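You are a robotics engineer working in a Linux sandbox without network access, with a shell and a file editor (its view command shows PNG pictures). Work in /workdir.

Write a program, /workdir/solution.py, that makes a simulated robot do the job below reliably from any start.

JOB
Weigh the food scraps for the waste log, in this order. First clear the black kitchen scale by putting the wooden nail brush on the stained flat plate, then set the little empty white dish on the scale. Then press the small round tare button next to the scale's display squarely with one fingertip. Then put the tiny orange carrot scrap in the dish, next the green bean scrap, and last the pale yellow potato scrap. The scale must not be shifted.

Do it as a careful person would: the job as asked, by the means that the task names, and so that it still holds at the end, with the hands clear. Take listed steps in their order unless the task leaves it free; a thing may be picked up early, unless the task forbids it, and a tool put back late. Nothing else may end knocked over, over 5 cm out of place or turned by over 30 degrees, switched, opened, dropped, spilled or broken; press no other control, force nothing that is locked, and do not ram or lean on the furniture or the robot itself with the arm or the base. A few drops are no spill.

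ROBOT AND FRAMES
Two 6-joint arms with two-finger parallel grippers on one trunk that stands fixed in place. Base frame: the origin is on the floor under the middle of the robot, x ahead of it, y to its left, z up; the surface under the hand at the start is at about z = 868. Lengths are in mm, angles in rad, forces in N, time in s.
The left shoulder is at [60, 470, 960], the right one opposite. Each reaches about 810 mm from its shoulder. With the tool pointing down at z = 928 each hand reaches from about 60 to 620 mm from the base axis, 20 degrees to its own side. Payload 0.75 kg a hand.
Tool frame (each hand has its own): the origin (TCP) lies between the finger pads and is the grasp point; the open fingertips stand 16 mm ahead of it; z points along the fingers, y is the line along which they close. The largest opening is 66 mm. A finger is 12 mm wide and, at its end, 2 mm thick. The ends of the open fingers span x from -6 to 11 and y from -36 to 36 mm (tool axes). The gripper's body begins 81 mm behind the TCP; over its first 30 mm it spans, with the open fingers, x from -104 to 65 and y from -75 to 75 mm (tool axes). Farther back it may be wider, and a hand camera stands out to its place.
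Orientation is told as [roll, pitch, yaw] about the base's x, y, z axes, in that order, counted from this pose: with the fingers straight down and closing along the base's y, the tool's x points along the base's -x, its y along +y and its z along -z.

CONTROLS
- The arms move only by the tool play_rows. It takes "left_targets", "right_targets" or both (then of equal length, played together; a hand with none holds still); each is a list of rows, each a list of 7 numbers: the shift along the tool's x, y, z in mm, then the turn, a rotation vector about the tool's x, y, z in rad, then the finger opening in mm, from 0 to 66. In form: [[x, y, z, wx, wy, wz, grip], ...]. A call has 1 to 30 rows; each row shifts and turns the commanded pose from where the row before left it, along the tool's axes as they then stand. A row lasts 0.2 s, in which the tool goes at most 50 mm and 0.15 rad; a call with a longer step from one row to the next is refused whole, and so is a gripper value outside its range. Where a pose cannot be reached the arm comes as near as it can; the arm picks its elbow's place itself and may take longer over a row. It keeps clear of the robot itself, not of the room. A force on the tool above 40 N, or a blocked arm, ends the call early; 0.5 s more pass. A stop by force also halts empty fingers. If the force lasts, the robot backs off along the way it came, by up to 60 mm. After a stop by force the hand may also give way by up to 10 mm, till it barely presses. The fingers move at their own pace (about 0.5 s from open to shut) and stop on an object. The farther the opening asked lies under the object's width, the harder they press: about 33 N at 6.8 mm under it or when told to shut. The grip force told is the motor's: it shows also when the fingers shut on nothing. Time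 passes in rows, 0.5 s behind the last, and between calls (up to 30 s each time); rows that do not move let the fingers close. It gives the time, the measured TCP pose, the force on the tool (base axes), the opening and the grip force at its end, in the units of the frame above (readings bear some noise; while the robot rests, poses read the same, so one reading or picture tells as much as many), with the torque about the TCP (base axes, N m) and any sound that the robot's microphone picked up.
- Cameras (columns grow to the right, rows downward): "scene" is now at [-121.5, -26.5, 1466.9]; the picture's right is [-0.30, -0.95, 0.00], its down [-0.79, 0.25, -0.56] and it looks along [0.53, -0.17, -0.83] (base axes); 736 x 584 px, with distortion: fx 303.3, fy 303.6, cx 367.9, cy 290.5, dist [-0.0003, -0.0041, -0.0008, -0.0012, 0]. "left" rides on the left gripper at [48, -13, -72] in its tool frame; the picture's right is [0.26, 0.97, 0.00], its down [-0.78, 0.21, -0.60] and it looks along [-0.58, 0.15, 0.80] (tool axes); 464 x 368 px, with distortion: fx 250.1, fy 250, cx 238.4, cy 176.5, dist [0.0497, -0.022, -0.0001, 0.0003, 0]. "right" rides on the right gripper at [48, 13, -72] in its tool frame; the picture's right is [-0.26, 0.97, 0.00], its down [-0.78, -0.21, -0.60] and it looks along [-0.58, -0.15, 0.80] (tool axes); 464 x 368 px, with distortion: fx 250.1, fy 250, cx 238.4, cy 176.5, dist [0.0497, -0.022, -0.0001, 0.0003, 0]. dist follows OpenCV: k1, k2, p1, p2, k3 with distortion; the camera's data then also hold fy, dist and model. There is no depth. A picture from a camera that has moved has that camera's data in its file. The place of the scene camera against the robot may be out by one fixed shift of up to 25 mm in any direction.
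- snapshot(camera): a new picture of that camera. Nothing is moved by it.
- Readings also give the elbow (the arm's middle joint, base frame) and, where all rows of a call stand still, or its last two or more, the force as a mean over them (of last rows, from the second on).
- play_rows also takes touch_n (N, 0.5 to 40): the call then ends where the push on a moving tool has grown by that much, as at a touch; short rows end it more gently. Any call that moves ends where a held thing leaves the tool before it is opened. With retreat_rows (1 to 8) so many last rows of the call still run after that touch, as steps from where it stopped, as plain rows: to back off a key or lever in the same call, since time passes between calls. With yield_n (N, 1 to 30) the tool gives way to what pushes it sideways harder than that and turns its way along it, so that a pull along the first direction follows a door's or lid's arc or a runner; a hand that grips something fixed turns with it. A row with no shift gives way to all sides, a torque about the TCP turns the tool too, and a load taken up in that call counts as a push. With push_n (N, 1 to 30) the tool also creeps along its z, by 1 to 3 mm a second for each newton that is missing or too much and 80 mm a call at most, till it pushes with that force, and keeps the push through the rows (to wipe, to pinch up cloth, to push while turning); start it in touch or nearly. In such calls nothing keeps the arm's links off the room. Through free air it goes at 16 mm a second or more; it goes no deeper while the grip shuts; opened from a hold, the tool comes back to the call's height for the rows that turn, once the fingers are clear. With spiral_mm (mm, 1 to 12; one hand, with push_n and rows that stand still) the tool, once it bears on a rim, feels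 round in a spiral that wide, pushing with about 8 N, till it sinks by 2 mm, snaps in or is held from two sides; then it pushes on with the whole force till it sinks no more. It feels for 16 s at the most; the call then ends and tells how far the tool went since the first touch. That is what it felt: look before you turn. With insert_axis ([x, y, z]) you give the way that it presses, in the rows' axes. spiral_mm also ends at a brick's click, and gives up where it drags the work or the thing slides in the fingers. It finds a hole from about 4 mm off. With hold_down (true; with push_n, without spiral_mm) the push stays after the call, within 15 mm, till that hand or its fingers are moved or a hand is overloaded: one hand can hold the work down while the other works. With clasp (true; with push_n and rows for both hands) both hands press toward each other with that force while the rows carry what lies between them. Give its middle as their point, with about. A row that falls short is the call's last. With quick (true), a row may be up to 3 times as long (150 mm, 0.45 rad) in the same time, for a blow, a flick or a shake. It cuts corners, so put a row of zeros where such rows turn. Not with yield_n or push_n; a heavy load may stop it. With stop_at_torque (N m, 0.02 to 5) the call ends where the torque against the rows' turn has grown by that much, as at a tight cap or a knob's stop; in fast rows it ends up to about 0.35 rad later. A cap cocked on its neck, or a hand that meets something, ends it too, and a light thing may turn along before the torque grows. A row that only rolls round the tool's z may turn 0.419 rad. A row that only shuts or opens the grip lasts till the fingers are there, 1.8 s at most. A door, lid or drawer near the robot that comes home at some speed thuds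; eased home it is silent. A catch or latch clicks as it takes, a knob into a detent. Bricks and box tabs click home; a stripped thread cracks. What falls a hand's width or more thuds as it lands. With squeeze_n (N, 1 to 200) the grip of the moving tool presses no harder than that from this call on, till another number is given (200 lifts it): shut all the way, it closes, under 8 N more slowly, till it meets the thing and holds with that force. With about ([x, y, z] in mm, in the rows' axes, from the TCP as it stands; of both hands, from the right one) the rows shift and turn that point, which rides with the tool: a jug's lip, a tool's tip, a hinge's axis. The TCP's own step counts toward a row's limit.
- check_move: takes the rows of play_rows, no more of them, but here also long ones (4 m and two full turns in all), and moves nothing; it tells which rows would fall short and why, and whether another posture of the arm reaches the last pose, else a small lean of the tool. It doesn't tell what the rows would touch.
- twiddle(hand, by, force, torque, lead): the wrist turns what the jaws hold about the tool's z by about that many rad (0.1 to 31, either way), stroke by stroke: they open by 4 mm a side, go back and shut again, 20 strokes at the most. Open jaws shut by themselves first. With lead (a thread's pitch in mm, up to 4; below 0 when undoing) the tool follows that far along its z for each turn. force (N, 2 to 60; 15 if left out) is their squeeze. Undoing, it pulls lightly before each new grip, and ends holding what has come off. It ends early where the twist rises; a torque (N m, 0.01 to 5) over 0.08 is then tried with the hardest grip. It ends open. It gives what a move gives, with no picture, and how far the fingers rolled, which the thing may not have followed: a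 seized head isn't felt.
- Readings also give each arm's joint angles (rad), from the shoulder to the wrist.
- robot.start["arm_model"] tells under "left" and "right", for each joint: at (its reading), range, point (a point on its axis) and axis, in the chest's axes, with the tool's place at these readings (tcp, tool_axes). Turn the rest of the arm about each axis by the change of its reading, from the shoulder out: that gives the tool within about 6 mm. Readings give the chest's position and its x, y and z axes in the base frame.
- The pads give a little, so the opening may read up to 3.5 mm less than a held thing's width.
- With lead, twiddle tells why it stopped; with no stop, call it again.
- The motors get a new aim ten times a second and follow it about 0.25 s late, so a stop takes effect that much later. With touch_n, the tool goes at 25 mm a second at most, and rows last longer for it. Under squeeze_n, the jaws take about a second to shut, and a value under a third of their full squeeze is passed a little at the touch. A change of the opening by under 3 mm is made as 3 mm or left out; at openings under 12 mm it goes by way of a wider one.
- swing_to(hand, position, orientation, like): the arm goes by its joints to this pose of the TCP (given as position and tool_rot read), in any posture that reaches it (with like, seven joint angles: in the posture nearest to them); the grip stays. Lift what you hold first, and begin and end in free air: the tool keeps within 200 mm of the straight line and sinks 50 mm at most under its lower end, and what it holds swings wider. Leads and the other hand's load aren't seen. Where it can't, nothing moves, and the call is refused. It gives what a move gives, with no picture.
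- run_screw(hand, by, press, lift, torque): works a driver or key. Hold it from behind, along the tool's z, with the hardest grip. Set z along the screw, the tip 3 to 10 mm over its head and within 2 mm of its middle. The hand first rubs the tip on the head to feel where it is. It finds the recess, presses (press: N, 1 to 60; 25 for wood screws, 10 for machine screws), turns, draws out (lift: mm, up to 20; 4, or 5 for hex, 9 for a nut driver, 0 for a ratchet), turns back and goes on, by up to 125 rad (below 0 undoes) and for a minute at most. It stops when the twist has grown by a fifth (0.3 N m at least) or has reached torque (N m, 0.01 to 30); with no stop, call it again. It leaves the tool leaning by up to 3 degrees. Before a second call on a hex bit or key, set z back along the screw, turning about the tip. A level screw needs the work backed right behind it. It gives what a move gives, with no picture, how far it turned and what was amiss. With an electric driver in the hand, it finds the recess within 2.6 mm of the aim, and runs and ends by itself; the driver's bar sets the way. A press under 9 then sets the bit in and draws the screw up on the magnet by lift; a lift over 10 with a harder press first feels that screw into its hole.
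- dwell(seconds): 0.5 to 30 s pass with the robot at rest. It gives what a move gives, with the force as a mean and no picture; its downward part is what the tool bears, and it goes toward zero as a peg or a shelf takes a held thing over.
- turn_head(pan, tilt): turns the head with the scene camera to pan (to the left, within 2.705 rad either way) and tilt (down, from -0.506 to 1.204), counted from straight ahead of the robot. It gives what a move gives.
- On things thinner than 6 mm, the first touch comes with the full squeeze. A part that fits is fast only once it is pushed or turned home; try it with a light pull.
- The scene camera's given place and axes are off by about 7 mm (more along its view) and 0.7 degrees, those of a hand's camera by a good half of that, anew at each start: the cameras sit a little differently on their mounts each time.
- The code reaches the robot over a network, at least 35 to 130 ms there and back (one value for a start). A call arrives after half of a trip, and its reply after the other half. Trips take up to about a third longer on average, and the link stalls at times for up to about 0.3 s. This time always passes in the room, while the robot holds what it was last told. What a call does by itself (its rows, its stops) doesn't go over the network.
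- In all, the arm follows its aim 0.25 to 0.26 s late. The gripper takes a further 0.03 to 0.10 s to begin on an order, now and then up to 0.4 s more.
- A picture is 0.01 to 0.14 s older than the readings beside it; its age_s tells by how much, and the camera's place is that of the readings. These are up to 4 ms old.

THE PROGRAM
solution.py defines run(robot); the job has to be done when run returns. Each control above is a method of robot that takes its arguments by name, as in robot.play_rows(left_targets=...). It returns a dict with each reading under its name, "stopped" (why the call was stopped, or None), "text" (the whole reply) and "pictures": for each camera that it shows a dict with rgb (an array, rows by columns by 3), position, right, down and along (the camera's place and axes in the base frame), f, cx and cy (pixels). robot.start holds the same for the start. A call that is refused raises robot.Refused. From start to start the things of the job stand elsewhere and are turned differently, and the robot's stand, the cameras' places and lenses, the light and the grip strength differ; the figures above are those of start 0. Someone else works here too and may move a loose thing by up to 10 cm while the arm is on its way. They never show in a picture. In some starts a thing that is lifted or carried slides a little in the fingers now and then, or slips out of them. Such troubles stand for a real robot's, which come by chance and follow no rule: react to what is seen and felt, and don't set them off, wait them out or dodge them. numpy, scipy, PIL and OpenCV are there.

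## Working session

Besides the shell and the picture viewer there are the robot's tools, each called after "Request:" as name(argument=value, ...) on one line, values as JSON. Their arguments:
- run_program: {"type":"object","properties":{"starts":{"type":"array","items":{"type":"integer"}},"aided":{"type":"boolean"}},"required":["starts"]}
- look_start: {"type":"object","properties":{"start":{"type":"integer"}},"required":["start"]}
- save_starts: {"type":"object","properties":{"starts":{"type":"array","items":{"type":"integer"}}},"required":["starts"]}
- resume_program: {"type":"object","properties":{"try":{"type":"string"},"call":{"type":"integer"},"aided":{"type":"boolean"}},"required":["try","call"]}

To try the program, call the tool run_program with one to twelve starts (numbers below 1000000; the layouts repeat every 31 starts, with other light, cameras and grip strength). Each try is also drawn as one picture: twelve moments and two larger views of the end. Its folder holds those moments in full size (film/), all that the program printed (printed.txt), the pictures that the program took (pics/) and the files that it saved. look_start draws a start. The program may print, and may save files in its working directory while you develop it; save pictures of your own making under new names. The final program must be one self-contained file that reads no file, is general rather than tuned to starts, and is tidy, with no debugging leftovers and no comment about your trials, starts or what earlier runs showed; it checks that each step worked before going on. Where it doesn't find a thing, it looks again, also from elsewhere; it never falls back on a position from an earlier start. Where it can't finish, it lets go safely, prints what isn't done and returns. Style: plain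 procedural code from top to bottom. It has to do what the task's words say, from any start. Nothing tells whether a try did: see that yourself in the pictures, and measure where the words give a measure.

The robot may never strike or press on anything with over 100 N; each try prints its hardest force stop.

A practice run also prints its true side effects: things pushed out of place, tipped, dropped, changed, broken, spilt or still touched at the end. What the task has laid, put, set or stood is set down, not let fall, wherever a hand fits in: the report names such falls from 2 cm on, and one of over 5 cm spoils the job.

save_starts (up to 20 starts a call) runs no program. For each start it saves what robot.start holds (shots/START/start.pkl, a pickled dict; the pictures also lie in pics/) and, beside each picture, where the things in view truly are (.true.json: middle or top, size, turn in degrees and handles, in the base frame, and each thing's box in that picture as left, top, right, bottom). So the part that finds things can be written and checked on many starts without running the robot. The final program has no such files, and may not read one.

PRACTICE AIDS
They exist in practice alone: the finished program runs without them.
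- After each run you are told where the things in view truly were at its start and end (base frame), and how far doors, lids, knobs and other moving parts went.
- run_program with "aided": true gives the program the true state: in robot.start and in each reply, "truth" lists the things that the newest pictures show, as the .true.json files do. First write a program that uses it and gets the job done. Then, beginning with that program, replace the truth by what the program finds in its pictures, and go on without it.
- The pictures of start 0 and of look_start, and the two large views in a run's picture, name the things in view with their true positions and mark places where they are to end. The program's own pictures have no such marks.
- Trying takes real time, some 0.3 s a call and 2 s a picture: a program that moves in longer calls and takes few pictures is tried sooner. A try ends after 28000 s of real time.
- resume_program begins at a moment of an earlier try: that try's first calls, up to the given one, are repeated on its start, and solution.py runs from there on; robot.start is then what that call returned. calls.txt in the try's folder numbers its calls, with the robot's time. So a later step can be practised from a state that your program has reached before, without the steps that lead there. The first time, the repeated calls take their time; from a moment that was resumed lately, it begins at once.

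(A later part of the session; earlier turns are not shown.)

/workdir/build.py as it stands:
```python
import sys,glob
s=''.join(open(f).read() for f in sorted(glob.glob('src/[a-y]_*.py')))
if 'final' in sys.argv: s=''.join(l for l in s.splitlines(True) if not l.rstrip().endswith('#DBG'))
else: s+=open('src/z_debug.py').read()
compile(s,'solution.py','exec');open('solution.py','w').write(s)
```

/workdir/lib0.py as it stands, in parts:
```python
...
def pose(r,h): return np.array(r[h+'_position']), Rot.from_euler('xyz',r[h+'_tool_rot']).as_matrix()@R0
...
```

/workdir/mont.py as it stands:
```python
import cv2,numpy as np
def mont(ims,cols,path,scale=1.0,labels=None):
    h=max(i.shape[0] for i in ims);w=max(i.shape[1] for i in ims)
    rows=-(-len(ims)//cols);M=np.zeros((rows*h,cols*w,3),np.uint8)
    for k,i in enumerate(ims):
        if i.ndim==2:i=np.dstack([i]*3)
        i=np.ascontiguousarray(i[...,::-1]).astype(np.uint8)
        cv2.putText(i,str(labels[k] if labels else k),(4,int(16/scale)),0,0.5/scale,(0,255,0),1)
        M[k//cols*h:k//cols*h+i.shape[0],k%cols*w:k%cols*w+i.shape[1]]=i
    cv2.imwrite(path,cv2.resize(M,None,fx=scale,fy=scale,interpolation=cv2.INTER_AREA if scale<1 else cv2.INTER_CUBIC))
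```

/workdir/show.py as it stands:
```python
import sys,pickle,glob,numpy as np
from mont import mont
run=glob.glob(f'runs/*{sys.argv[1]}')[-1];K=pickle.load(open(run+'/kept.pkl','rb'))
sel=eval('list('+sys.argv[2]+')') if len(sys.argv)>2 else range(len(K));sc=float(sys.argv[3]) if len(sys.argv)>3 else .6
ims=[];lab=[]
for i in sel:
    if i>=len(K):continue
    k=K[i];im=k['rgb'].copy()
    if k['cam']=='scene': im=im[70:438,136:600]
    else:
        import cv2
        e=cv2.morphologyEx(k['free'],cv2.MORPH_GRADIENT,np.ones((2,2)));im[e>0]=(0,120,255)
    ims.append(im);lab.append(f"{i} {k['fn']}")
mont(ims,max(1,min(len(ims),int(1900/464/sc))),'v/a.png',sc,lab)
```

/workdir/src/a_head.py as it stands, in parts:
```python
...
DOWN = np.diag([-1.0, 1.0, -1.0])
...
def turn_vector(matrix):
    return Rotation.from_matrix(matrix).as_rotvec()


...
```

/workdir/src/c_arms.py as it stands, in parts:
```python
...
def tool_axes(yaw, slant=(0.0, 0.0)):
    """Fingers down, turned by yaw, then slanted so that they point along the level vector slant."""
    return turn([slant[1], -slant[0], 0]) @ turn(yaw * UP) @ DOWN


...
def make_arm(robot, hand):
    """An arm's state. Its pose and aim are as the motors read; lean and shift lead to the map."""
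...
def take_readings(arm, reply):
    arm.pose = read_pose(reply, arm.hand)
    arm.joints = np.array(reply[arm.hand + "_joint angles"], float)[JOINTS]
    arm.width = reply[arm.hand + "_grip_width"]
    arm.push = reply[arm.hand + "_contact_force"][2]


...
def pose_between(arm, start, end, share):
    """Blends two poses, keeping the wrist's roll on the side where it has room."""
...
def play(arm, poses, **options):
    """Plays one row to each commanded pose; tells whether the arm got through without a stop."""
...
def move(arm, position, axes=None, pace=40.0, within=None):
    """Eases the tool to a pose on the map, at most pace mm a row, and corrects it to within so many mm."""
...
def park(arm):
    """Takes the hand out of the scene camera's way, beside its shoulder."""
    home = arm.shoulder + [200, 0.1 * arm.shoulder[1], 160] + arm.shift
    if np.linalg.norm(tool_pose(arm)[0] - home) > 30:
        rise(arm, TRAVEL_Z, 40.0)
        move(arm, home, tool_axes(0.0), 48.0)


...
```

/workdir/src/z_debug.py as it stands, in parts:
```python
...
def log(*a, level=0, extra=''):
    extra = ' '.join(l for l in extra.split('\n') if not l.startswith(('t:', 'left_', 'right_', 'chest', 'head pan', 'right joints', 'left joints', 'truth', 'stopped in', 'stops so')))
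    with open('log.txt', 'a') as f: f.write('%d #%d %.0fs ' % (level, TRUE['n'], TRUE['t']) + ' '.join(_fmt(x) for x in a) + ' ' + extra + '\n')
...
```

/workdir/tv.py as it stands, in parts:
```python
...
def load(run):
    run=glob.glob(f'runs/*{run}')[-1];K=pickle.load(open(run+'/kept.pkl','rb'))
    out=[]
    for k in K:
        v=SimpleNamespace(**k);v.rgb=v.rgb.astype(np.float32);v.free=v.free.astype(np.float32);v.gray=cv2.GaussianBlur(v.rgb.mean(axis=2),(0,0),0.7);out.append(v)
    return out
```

```bash
cd /workdir && grep -hE 'EXP|CRASH' runs/010*/log.txt | cut -c3-170; grep -h touch runs/010_start5/log.txt | cut -c3-170 | head -12;  grep -h 'grip_force' runs/010_start5/calls.txt | head -3
```

```text
#20 36s EXP 15 -3 e [-1.2 -0.8 -2.7] w 8.10 7.20 tilt 0 10 drop 11.30 moved [0. 1. 0.] 
#44 63s EXP 15 1 e [-0.5  0.5  0.2] w 10.30 7.50 tilt 2 15 drop 17.40 moved [-2.  2.  1.] 
#69 93s EXP 15 5 e [-0.3 -0.6  4.1] w 12.30 7.80 tilt 0 19 drop 21.40 moved [-1.  1.  0.] 
#99 126s EXP 23 -3 e [ 1.1 -0.1 -3.4] w 7.00 7.00 tilt 1 1 drop 1.10 moved [ 1. -1.  0.] 
#126 158s EXP 23 1 e [0.5 0.5 1.7] w 9.20 7.70 tilt 1 11 drop 12.00 moved [0. 0. 0.] 
#155 189s EXP 23 5 e [0.4 2.6 6.3] w 10.80 7.50 tilt 0 15 drop 18.20 moved [-2.  1.  0.] 
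#189 225s EXP 31 -3 e [ 1.3  2.4 -1.8] w 7.40 7.40 tilt 2 2 drop -2.60 moved [ 1. -1.  3.] 
#215 254s EXP 31 1 e [0.6 2.4 1.5] w 8.20 7.90 tilt 0 3 drop 3.80 moved [0. 0. 0.] 
#245 288s EXP 31 5 e [-0.8  0.6  4.8] w 8.80 8.10 tilt 1 6 drop 5.20 moved [ 1. -2.  1.] 
#279 324s EXP 39 -3 e [-0.6  1.9 -2.6] w 7.20 7.20 tilt 16 16 drop -16.80 moved [ 1. -1. 16.] 
#311 358s EXP 39 1 e [1.  1.6 0.4] w 7.50 7.50 tilt 11 11 drop -13.20 moved [ 1. -1. 14.] 
#344 395s EXP 39 5 e [1.1 0.4 5. ] w 8.20 8.20 tilt 5 5 drop -6.40 moved [ 2. -3.  7.] 
#20 36s EXP 15 -3 e [ 1.  -1.  -3.4] w 8.40 8.00 tilt 0 10 drop 10.30 moved [1. 0. 0.] 
#54 70s EXP 15 1 e [ 1.5 -0.5  0.9] w 10.80 7.70 tilt 1 17 drop 18.40 moved [0. 2. 1.] 
#79 98s EXP 15 5 e [0.7 0.6 5.7] w 13.60 8.40 tilt 2 18 drop 21.60 moved [-3.  1.  1.] 
#107 129s EXP 23 -3 e [ 1.1 -0.2 -3. ] w 7.70 7.30 tilt 0 4 drop 3.30 moved [1. 0. 0.] 
#132 158s EXP 23 1 e [1.  0.1 1.5] w 9.80 8.00 tilt 0 11 drop 11.90 moved [-1.  0.  0.] 
#158 187s EXP 23 5 e [ 1.8 -0.1  5.2] w 10.80 7.70 tilt 0 15 drop 15.80 moved [-1.  0.  0.] 
#189 220s EXP 31 -3 e [ 1.7  1.  -2.4] w 7.70 7.70 tilt 0 1 drop -2.10 moved [1. 0. 0.] 
#221 254s EXP 31 1 e [1.1 0.2 1. ] w 8.40 8.40 tilt 1 4 drop 2.70 moved [ 2. -1.  1.] 
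#249 286s EXP 31 5 e [0.7 0.2 4.8] w 9.10 8.00 tilt 1 8 drop 6.30 moved [ 2. -2.  1.] 
#280 320s EXP 39 -3 e [ 1.   2.5 -2.3] w 9.40 9.10 tilt 1 2 drop -2.10 moved [3. 0. 2.] 
#323 371s EXP 39 1 e [ 0.3 -0.1 -0.5] w 0.00 0.00 tilt 0 0 drop 28.20 moved [11. -9. -7.] 
#359 418s EXP 39 5 e [-1.  -0.7  5.4] w 7.70 7.70 tilt 3 3 drop -0.90 moved [5. 1. 2.] 
#20 37s EXP 15 -3 e [ 0.1  0.5 -2. ] w 0.00 0.00 tilt 0 0 drop 32.30 moved [0. 0. 0.] 
#54 82s EXP 15 1 e [0.7 1.4 1.3] w 13.10 9.00 tilt 0 19 drop 20.10 moved [0. 0. 0.] 
#80 114s EXP 15 5 e [0.7 0.9 5.7] w 15.40 8.60 tilt 0 21 drop 22.20 moved [-1.  0.  0.] 
#114 152s EXP 23 -3 e [ 1.2 -1.1 -2.6] w 8.30 8.00 tilt 1 4 drop 2.60 moved [ 6. -3.  1.] 
#139 183s EXP 23 1 e [ 1.9 -1.4 -0.6] w 9.00 7.70 tilt 2 9 drop 7.70 moved [ 5. -5.  1.] 
#167 218s EXP 23 5 e [ 0.8 -0.9  7.2] w 10.20 6.70 tilt 4 19 drop 15.70 moved [ 2. -1.  3.] 
#195 251s EXP 31 -3 e [ 1.3 -1.8 -2.1] w 7.70 7.70 tilt 2 2 drop -0.50 moved [ 6. -3.  1.] 
#220 281s EXP 31 1 e [1.1 1.  2.6] w 8.30 7.00 tilt 2 9 drop 6.10 moved [ 4. -2.  1.] 
#254 321s EXP 31 5 e [0.4 0.1 5.8] w 8.00 7.00 tilt 4 10 drop 8.50 moved [ 3. -2.  3.] 
#290 363s EXP 39 -3 e [ 0.2 -1.4 -4.2] w 8.60 8.00 tilt 2 1 drop -6.10 moved [ 4. -1.  2.] 
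#317 396s EXP 39 1 e [ 0.8 -0.4  3.3] w 7.40 7.40 tilt 2 3 drop -2.10 moved [2. 0. 1.] 
#347 434s EXP 39 5 e [ 1.7 -1.9  3.6] w 7.00 7.00 tilt 3 4 drop -1.80 moved [ 1. -1.  1.] 
#41 53s touch left [337.  347.5 891.6] steps [1.  1.3 1.6 1.4 2.  1.5 0.1 0.1 2.  0.9 1.9 0.8 0.7 0.3 0.3 0.3 0.6 0.2 0.5 0.4] trail 17.24 27.10 
#66 81s touch left [333.1 351.7 898.3] steps [0.6 1.6 1.9 1.8 1.6 0.6 1.7 1.7 0.5 0.1 0.2] trail 10.41 15.70 
#94 111s touch left [334.1 354.4 896. ] steps [ 1.4  1.1  1.9  1.5  1.8  1.5  1.3  1.1  1.7  1.6  1.  -0.2  0.2  0.1] trail 12.61 20.30 
#119 140s touch left [329.6 354.4 898.7] steps [ 0.7  1.6  0.6  0.5  1.5  2.1  1.   1.5  0.2 -0.1  0.3] trail 10.90 17.40 
#145 170s touch left [330.  352.9 896.9] steps [1.1 2.  1.9 1.2 1.5 1.5 1.1 2.5 1.2 0.6 0.2 0.1] trail 10.48 17.70 
#175 201s touch left [330.  352.1 892.5] steps [ 0.5  1.5  1.2  1.6  1.9  1.3  1.9  0.9  2.   1.3  2.   1.   2.2  0.8  0.1 -0.2] trail 12.10 19.20 
#208 237s no touch left [325.2 353.  886.5] steps [1.6 1.3 1.4 1.  1.5 1.8 1.6 0.9 0.4 0.4 0.3 0.6 0.3 0.3 0.7 1.  3.8 3.2] 
#236 267s touch left [328.4 353.2 894.5] steps [ 1.9  0.8  1.7  1.7  0.8  1.4  0.6  1.1  1.   0.9  1.3  0.3 -0.2  0.2] trail 11.15 18.20 
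#266 300s touch left [331.  352.8 892.2] steps [ 1.6  1.   0.9  1.1  0.7  0.8  1.4  1.   1.1  0.7  2.   1.2  1.7  0.5 -0.  -0. ] trail 11.86 18.70 
#299 336s touch left [328.9 354.  888.9] steps [0.7 1.8 1.5 1.5 0.9 1.9 1.3 2.  0.8 1.3 1.1 0.9 0.6 0.3 0.6 0.2 0.2 0.3] trail 11.54 9.70 
#338 384s no touch left [345.5 347.5 886.8] steps [1.5 0.5 1.8 1.5 1.4 1.3 2.8 1.  1.9 1.6 0.9 1.8 1.9 1.5] 
#376 433s touch left [375.2 336.2 889.6] steps [1.5 1.4 1.7 1.1 1.4 1.8 2.  1.1 0.3 1.1 0.3 0.5 1.  0.4 0.2 0.2] trail 9.62 15.50 
```

```bash
cd /workdir && grep -hE '^0.*play' runs/010*/log.txt | cut -c3-420; grep -B4 -E '^0.*play' runs/010_start5/log.txt | cut -c3-160 | head -20; head -42 runs/010_start3/log.txt | tail -26 | cut -c3-150; python3 show.py 010_start3 "range(2,10)" 0.8
```

```text
#300 337s play left 1 [333.9 350.4 888.4] [ 4.2 -1.7  1. ] [0.5, 4.3, 5.4] 8.40  left hand out of reach, approached as far as the arm can: row 1 (row 1: the arm can't take that pose from this posture; short by 8.0 mm and 0.0 rad)
#302 340s play left 8 [310.5 361.7 937.9] [ 25.1 -12.  -49.6] [12.4, -8.8, -0.5] 22.00  left hand out of reach, approached as far as the arm can: row 2 (row 2: the arm can't take that pose from this posture; short by 4.0 mm and 0.0 rad)
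#317 366s play left 12 [336.8 347.1 932.7] [  2.4 -11.1 -39. ] [2.6, -2.2, -3.4] 34.30 stopped in row 9 (left hand): the force on the tool passed its limit at 40 N (the readings are from after the stop); the commanded pose is now the measured one 
#297 335s play left 1 [333.9 350.4 880.9] [ 3.6 -1.1  9. ] [0.1, 7.7, 8.1] 8.40  
#298 336s play left 1 [333.9 350.4 879.4] [ 3.8 -1.3 10.3] [-1.5, 9.4, 9.4] 8.40  
#299 336s play left 1 [333.9 350.4 877.9] [ 4.2 -1.6 11.5] [-4.7, 9.0, 9.7] 8.40  
#299 336s touch left [328.9 354.  888.9] steps [0.7 1.8 1.5 1.5 0.9 1.9 1.3 2.  0.8 1.3 1.1 0.9 0.6 0.3 0.6 0.2 0.2 0.3] trail 11.54 9.70 
#300 337s play left 1 [333.9 350.4 888.4] [ 4.2 -1.7  1. ] [0.5, 4.3, 5.4] 8.40  left hand out of reach, approached as far as the arm can: row 1 (row 1: the a
#301 339s play left 3 [333.9 350.4 888.4] [ 4.4 -1.6  1.1] [-0.4, -1.4, -0.7] 22.40  
#302 340s play left 8 [310.5 361.7 937.9] [ 25.1 -12.  -49.6] [12.4, -8.8, -0.5] 22.00  left hand out of reach, approached as far as the arm can: row 2 (row 2

#315 363s play left 20 [279.  345.5 978.3] [ 23.   -9.6 -48.1] [-1.0, -1.2, 8.5] 34.30  
#315 363s moved left [270.6 350.4 982.5] err [ 22.2  -9.3 -52.8] [ 0.2  1.5 -0.2] tries 1 
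#316 363s pic 45 left run 
#316 363s adopt left q 1.00 share 0.39 lean [-0.  1.  0.] shift [-9.2  5.2 -0.7] vs truth [-3.7 -0.8 -0.7] dyaw -0.00 
#317 366s play left 12 [336.8 347.1 932.7] [  2.4 -11.1 -39. ] [2.6, -2.2, -3.4] 34.30 stopped in row 9 (left hand): the force on the tool passed its limit at
#11 23s play left 3 [ 262.2  518.  1120.5] [-2.4 -0.  -3.8] [-7.2, -3.6, -11.5] 34.10  
#12 26s play left 15 [262.3 264.5 997.9] [-1.2  0.7  5.3] [0.4, 1.4, 7.4] 34.10  
#12 26s moved left [ 266.   262.5 1003.3] err [-0.4 -0.3  3.1] [-0.6 -0.4 -0.1] tries 1 
#13 26s pic 3 left run 
#13 26s adopt left q 0.96 share 0.57 lean [-2.6  0.4  0. ] shift [ 4.5 -3.  -0.4] vs truth [-0.9  4.  -0.4] dyaw 0.01 
#14 30s play left 13 [291.9 276.7 928.3] [-0.4 -2.5  6.4] [-0.7, -1.8, 8.6] 34.10  
#14 30s moved left [297.8 272.1 935.6] err [-1.8 -0.8 -1.3] [-0.2  0.4 -0. ] tries 1 
#15 30s pic 4 left run 
#16 32s play left 7 [300.5 271.4 893.9] [ 1.4 -2.3  6.3] [1.2, -1.3, 7.8] 34.10  
#16 32s moved left [305.  265.8 899.9] err [ 1.4  0.4 -0.1] [-0.3 -0.1  0.1] tries 1 
#17 33s play left 3 [300.5 271.4 893.9] [ 1.3 -2.5  6.2] [0.0, 0.3, 8.7] 8.10  
#18 33s pic 5 left run 
#19 36s play left 10 [302.9 266.6 937.6] [ -5.    2.3 -10.1] [0.3, -1.4, -13.6] 7.20  
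#19 36s moved left [306.3 265.9 929.8] err [-3.9  0.  -2.7] [ 0.   0.7 -0.3] tries 1 
#20 36s pic 6 left run 
#20 36s EXP 15 -3 e [-1.2 -0.8 -2.7] w 8.10 7.20 tilt 0 10 drop 11.30 moved [0. 1. 0.] 
#21 38s play left 9 [299.7 270.  904.8] [ 0.8 -1.6  6.7] [0.1, -0.6, 9.5] 7.20  
#21 38s moved left [305.6 265.3 909. ] err [-0.6  0.2  2.1] [-0.6 -0.3 -0.3] tries 1 
#22 39s play left 1 [299.7 270.  903.3] [ 1.1 -2.   6.2] [0.9, -0.1, 9.1] 7.20  
#23 40s play left 1 [299.7 270.  901.8] [ 1.2 -2.   6.6] [1.2, -0.7, 8.1] 7.20  
#24 40s play left 1 [299.7 270.  900.3] [ 1.3 -2.   6.6] [0.7, -0.8, 8.6] 7.20  
#25 41s play left 1 [299.7 270.  898.8] [ 0.7 -1.9  6.5] [1.3, -0.5, 9.1] 7.20  
#26 42s play left 1 [299.7 270.  897.3] [ 0.7 -2.2  6.7] [1.4, -0.8, 9.1] 7.20  
#27 43s play left 1 [299.7 270.  895.8] [ 0.6 -2.1  6.6] [2.0, -0.3, 8.8] 7.20  
#28 44s play left 1 [299.7 270.  894.3] [ 0.6 -2.3  7.2] [0.0, 1.3, 10.1] 7.20  
#29 44s play left 1 [299.7 270.  892.8] [ 1.1 -2.8  8.6] [-0.2, 1.4, 14.3] 7.20  
```

View /workdir/v/a.png

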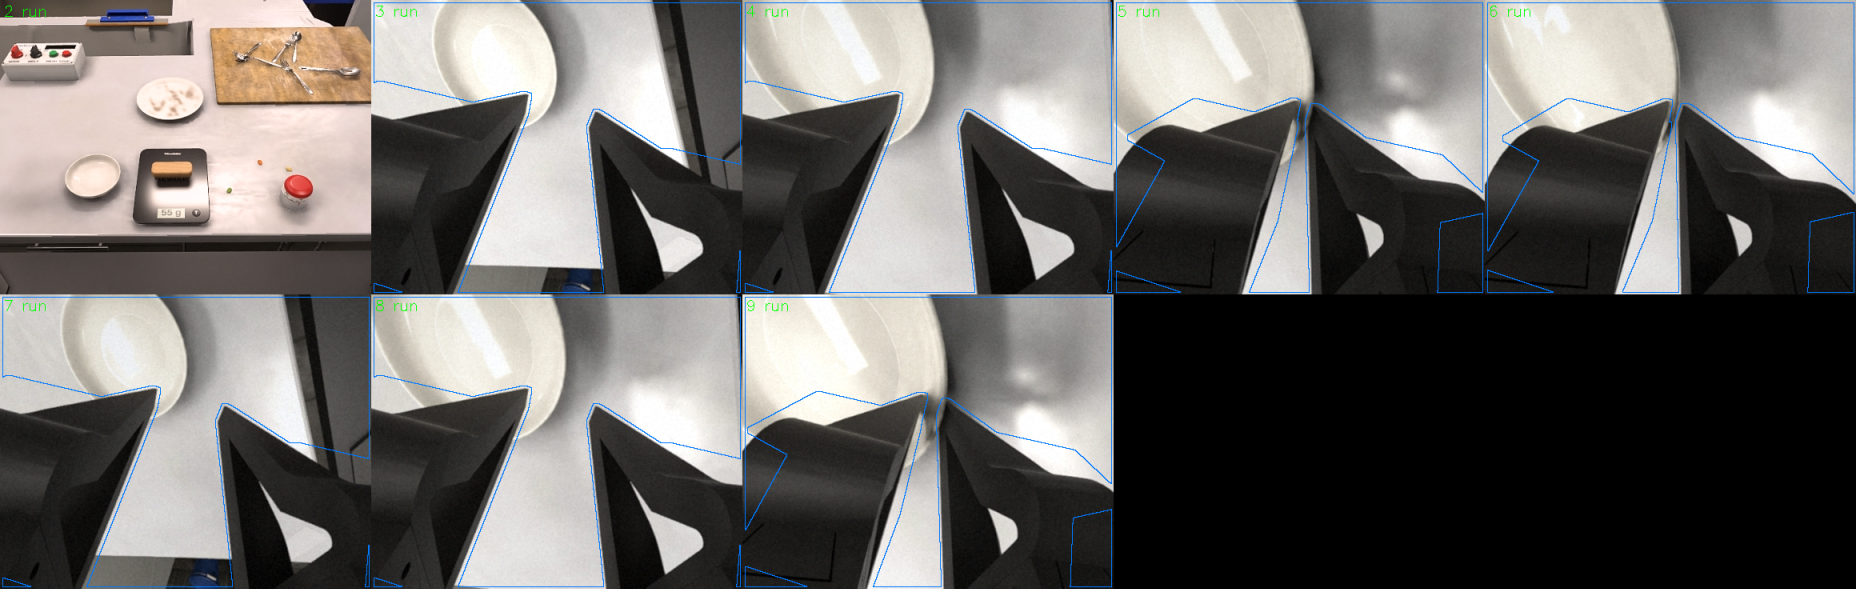

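```bash
cd /workdir && head -34 runs/010_start8/log.txt | tail -19 | cut -c3-150; python3 show.py 010_start8 "range(2,10)" 0.8; python3 - <<'E'
import pickle
R=pickle.load(open('/workdir/runs/010_start5/rec.pkl','rb'))
for r in R:
    if r['n'] in (245,270,279,290,298,299,300,302): print(r['n'],r['read'])
E
cat > src/x_exp.py <<'E'
def run(robot):
    arm = make_arm(robot, 'left')
    def sync():
        r = robot.swing_to(hand='left', position=[float(x) for x in arm.pose[0]], orientation=[float(x) for x in Rotation.from_matrix(arm.pose[1] @ DOWN).as_euler('xyz')],
                           like=[float(x) for x in np.insert(arm.joints, 2, 0)])
        arm.aim = arm.pose; take_readings(arm, r); log('SYNC', arm.pose[0] - arm.aim[0], r['stopped'], extra=r['text'])
    def probe():
        for z in (1060, 1000, 1060, 1000):
            play(arm, [pose_between(arm, arm.aim, (np.array([400., 300, z]), tool_axes(0.)), s) for s in np.linspace(0, 1, 20)[1:]])
            log('PROBE', z, arm.pose[0] - arm.aim[0], np.degrees(turn_vector(arm.pose[1] @ arm.aim[1].T)))
    park(arm); probe(); sync(); probe()
    move(arm, [740, 300, 1000], tool_axes(0.)); 
    try: sync()
    except robot.Refused as e: log('REF', e)
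    probe()
    sync(); probe()
E
python3 build.py; rm src/x_exp.py
```

```text
#10 21s pic 2 scene run 
#11 22s play left 3 [ 261.9  518.2 1120.2] [-3.   0.3 -1.2] [-3.9, -2.6, -6.4] 33.90  
#12 27s play left 18 [381.3 285.5 999.7] [-3.1  1.5  1.9] [-8.8, 7.3, -2.6] 33.90  
#12 27s moved left [ 340.6  276.9 1003.3] err [-0.5 -0.1  1.4] [-0.3  0.1 -0. ] tries 1 
#13 27s pic 3 left run 
#13 27s adopt left q 1.00 share 0.47 lean [-2.1 -0.9  0. ] shift [-38.1 -10.3   0.5] vs truth [-6.3  1.   0.5] dyaw 0.03 
#14 30s play left 13 [401.7 305.6 929. ] [-0.2 -2.   5. ] [0.7, -1.7, 5.3] 33.90  
#14 30s moved left [363.7 292.9 935.6] err [-0.3  0.5 -1.1] [-0.4 -0.2 -0. ] tries 1 
#15 30s pic 4 left run 
#16 33s play left 8 [408.3 300.8 892. ] [ 1.8 -2.   6.3] [1.5, 1.3, 4.9] 33.90  
#16 33s moved left [372.2 288.6 899.9] err [-0.2 -0.  -1.1] [-0.3  0.2  0. ] tries 1 
#17 34s play left 3 [408.3 300.8 892. ] [ 1.  -2.2  4.2] [-3.2, 2.3, 1.3] 0.00  
#18 34s pic 5 left run 
#19 37s play left 10 [411.5 297.3 938.9] [-2.1 -0.7 -8.3] [0.1, -0.6, -8.9] 0.00  
#19 37s moved left [371.2 288.3 928.8] err [ 0.1 -2.   2.3] [-0.5  0.2 -0. ] tries 1 
#20 37s pic 6 left run 
#20 37s EXP 15 -3 e [ 0.1  0.5 -2. ] w 0.00 0.00 tilt 0 0 drop 32.30 moved [0. 0. 0.] 
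#21 40s play left 10 [410.1 300.5 903.3] [-0.  -2.8  5.6] [1.0, -0.4, 6.3] 0.00  
#21 40s moved left [372.9 288.2 909. ] err [-0.9 -0.8  0.4] [-0.5 -0.2  0.1] tries 1 
245 [ 0.403 -0.269  2.583  0.047  0.267  1.508]
270 [ 0.386 -0.52   2.583  0.044  0.532  1.501]
279 [ 0.389 -0.433  2.637  0.157  0.251  1.395]
290 [ 0.387 -0.316  2.691  0.468  0.075  1.079]
298 [ 0.403 -0.286  2.7    0.785  0.016  0.775]
299 [ 0.407 -0.283  2.7    0.805  0.01   0.757]
300 [ 0.407 -0.283  2.7    0.82   0.01   0.742]
302 [ 0.396 -0.288  2.704  0.899  0.03   0.648]
```

View /workdir/v/a.png

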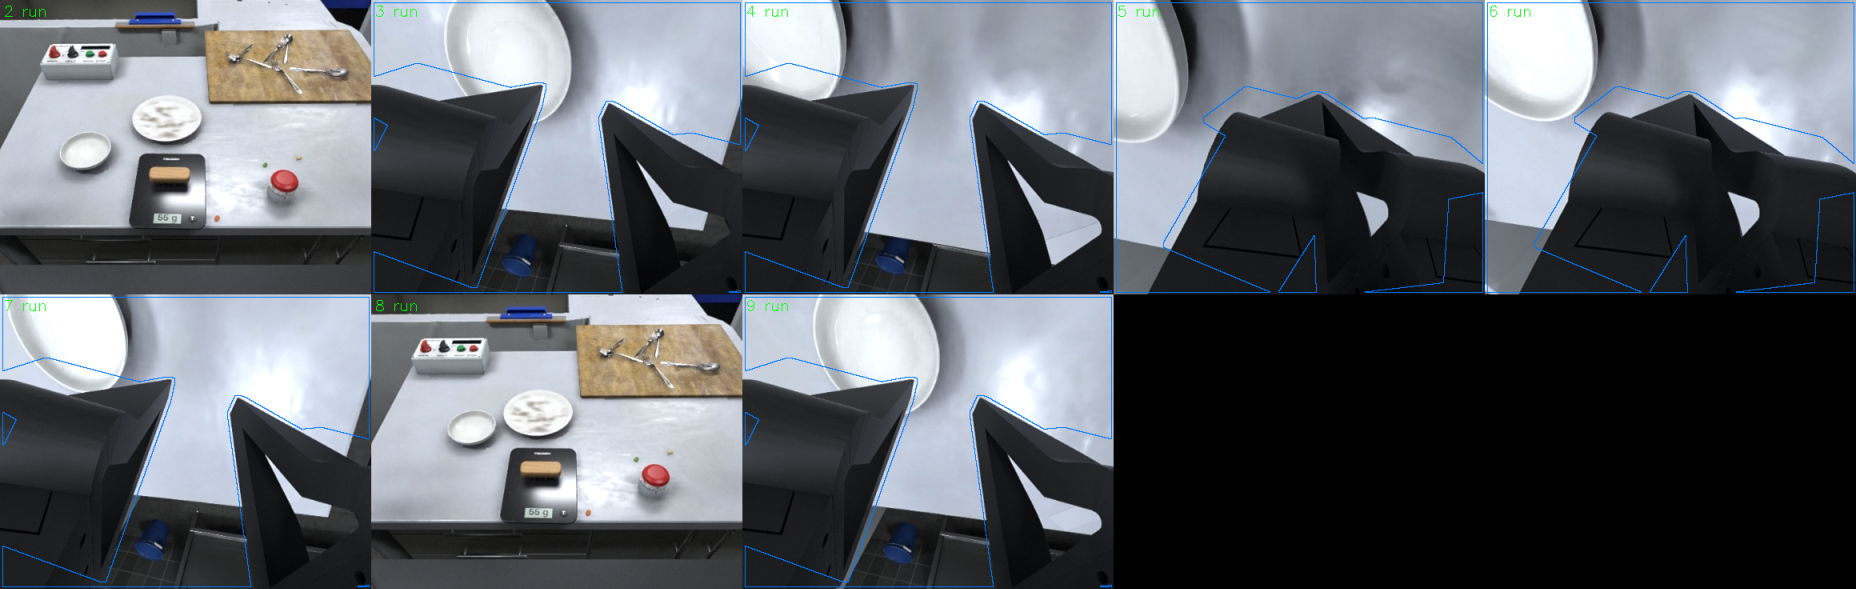

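Request:
run_program(starts=[5], aided=true)

```text
start 5: the program ran to its end; ended at 79 s after 21 calls; force stops 0; side effects: none; picture: runs/011_start5/film.png
truly, at the start (base frame, mm): nail brush middle [330.0, 20.0, 903.0], turned -84.0 degrees; used plate middle [583.0, 60.0, 878.0], turned 94.0 degrees; tablet dish middle [395.0, 315.0, 883.0], turned 175.0 degrees; kitchen scale pan top [330.0, 20.0, 886.0], turned -84.0 degrees; kitchen scale tare button middle [233.0, -46.0, 887.0], slid to -0.0 (shut 0.0, open 2.0); carrot scrap middle [340.0, -125.0, 871.0], turned -26.0 degrees; bean scrap middle [364.0, -207.0, 871.0], turned -109.0 degrees; potato scrap middle [394.0, -224.0, 871.0], turned -65.0 degrees; kitchen scale middle [312.0, 18.0, 877.0], turned -84.0 degrees; dial middle [290.0, -233.0, 916.0], turned to 0.0 degrees (shut 0.0, open 355.0); kitchen timer middle [290.0, -233.0, 885.0], turned -90.0 degrees; top bench drawer unit drawer middle [468.0, 200.0, 744.0], slid to 0.0 (shut 0.0, open 475.0)
truly, at the end (base frame, mm): nail brush middle [330.0, 20.0, 903.0], turned -84.0 degrees; used plate middle [583.0, 60.0, 878.0], turned 94.0 degrees; tablet dish middle [395.0, 315.0, 883.0], turned 175.0 degrees; kitchen scale pan top [330.0, 20.0, 886.0], turned -84.0 degrees; kitchen scale tare button middle [233.0, -46.0, 887.0], slid to -0.0 (shut 0.0, open 2.0); carrot scrap middle [340.0, -125.0, 871.0], turned -26.0 degrees; bean scrap middle [364.0, -207.0, 871.0], turned -109.0 degrees; potato scrap middle [394.0, -224.0, 871.0], turned -65.0 degrees; kitchen scale middle [312.0, 18.0, 877.0], turned -84.0 degrees; dial middle [290.0, -233.0, 916.0], turned to 0.0 degrees (shut 0.0, open 355.0);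 kitchen timer middle [290.0, -233.0, 885.0], turned -90.0 degrees; top bench drawer unit drawer middle [468.0, 200.0, 744.0], slid to 0.0 (shut 0.0, open 475.0); second bench drawer unit drawer middle [468.0, 200.0, 609.0], slid to 0.0 (shut 0.0, open 475.0); red stop button middle [809.0, 287.0, 936.0], slid to -0.0 (shut 0.0, open 4.0); green wash button middle [809.0, 329.0, 936.0], slid to -0.0 (shut 0.0, open 4.0); belt switch middle [809.0, 385.0, 941.0], turned to 0.0 degrees (shut 0.0, open 50.0)
truly, parts that move: kitchen scale tare button slides from 0 (shut) to 2 (open) mm: -0 at the start, -0 to -0 on the way, -0 at the end; dial turns from 0 (shut) to 355 (open) degrees: 0 at the start, 0 to 0 on the way, 0 at the end; top bench drawer unit drawer slides from 0 (shut) to 475 (open) mm: 0 at the start, 0 to 0 on the way, 0 at the end; red stop button slides from 0 (shut) to 4 (open) mm: -0 at the start, -0 to -0 on the way, -0 at the end; green wash button slides from 0 (shut) to 4 (open) mm: -0 at the start, -0 to -0 on the way, -0 at the end; belt switch turns from 0 (shut) to 50 (open) degrees: 0 at the start, 0 to 0 on the way, 0 at the end; second bench drawer unit drawer slides from 0 (shut) to 475 (open) mm: 0 at the start, 0 to 0 on the way, 0 at the end; main switch turns from 0 (shut) to 90 (open) degrees: 0 at the start, 0 to 0 on the way, 0 at the end
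```

```bash
cd /workdir && grep -E '^0' runs/011_start5/log.txt | cut -c3-420
```

```text
#2 8s PROBE 1060 [-3.   2.6 -1.3] [-0.6  0.7  0.1] 
#3 13s PROBE 1000 [ 0.4 -0.7  3.8] [-1.  -0.3  0.1] 
#4 17s PROBE 1060 [-1.  -0.2 -8. ] [-0.3  1.2 -0.1] 
#5 21s PROBE 1000 [-0.1 -0.6  3.2] [-1.  -0.2  0.1] 
#6 22s SYNC [ 0.1  0.4 -0.9] None 
#7 26s PROBE 1060 [ -0.8   1.  -10.2] [0.4 1.2 0.1] 
#8 31s PROBE 1000 [-0.9  0.5 -0.8] [-0.2 -0.   0.1] 
#9 35s PROBE 1060 [ -0.9   0.1 -11.4] [ 0.5  1.3 -0. ] 
#10 40s PROBE 1000 [-0.2  0.1 -0.8] [-0.   0.2  0.1] 
#11 42s play left 16 [741.2 301.2 995.1] [-151.4   -2.8   -5.9] [-17.8, 4.9, -3.5] 66.10  left hand out of reach, approached as far as the arm can: row 9 (row 9: the arm is stretched; short by 32.0 mm and 0.0 rad)
#12 43s SYNC [-0.1  0.8 -7.4] None 
#13 48s PROBE 1060 [  4.5  -0.5 -13.5] [0.9 2.  0.3] 
#14 52s PROBE 1000 [ 0.5  0.7 -6.7] [0.6 1.3 0.2] 
#15 56s PROBE 1060 [  1.6  -0.1 -16.3] [1.1 2.3 0.2] 
#16 61s PROBE 1000 [ 1.2  0.4 -5.5] [0.4 0.9 0.2] 
#17 61s SYNC [-0.4 -0.2 -1. ] None 
#18 66s PROBE 1060 [  0.1   0.2 -18.5] [1.3 2.6 0.1] 
#19 70s PROBE 1000 [ 0.5  0.2 -5.6] [0.5 1.  0.2] 
#20 74s PROBE 1060 [  0.7   0.1 -17.8] [1.1 2.2 0.1] 
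#21 79s PROBE 1000 [ 0.2  0.4 -6.2] [0.4 0.8 0.1] 
```

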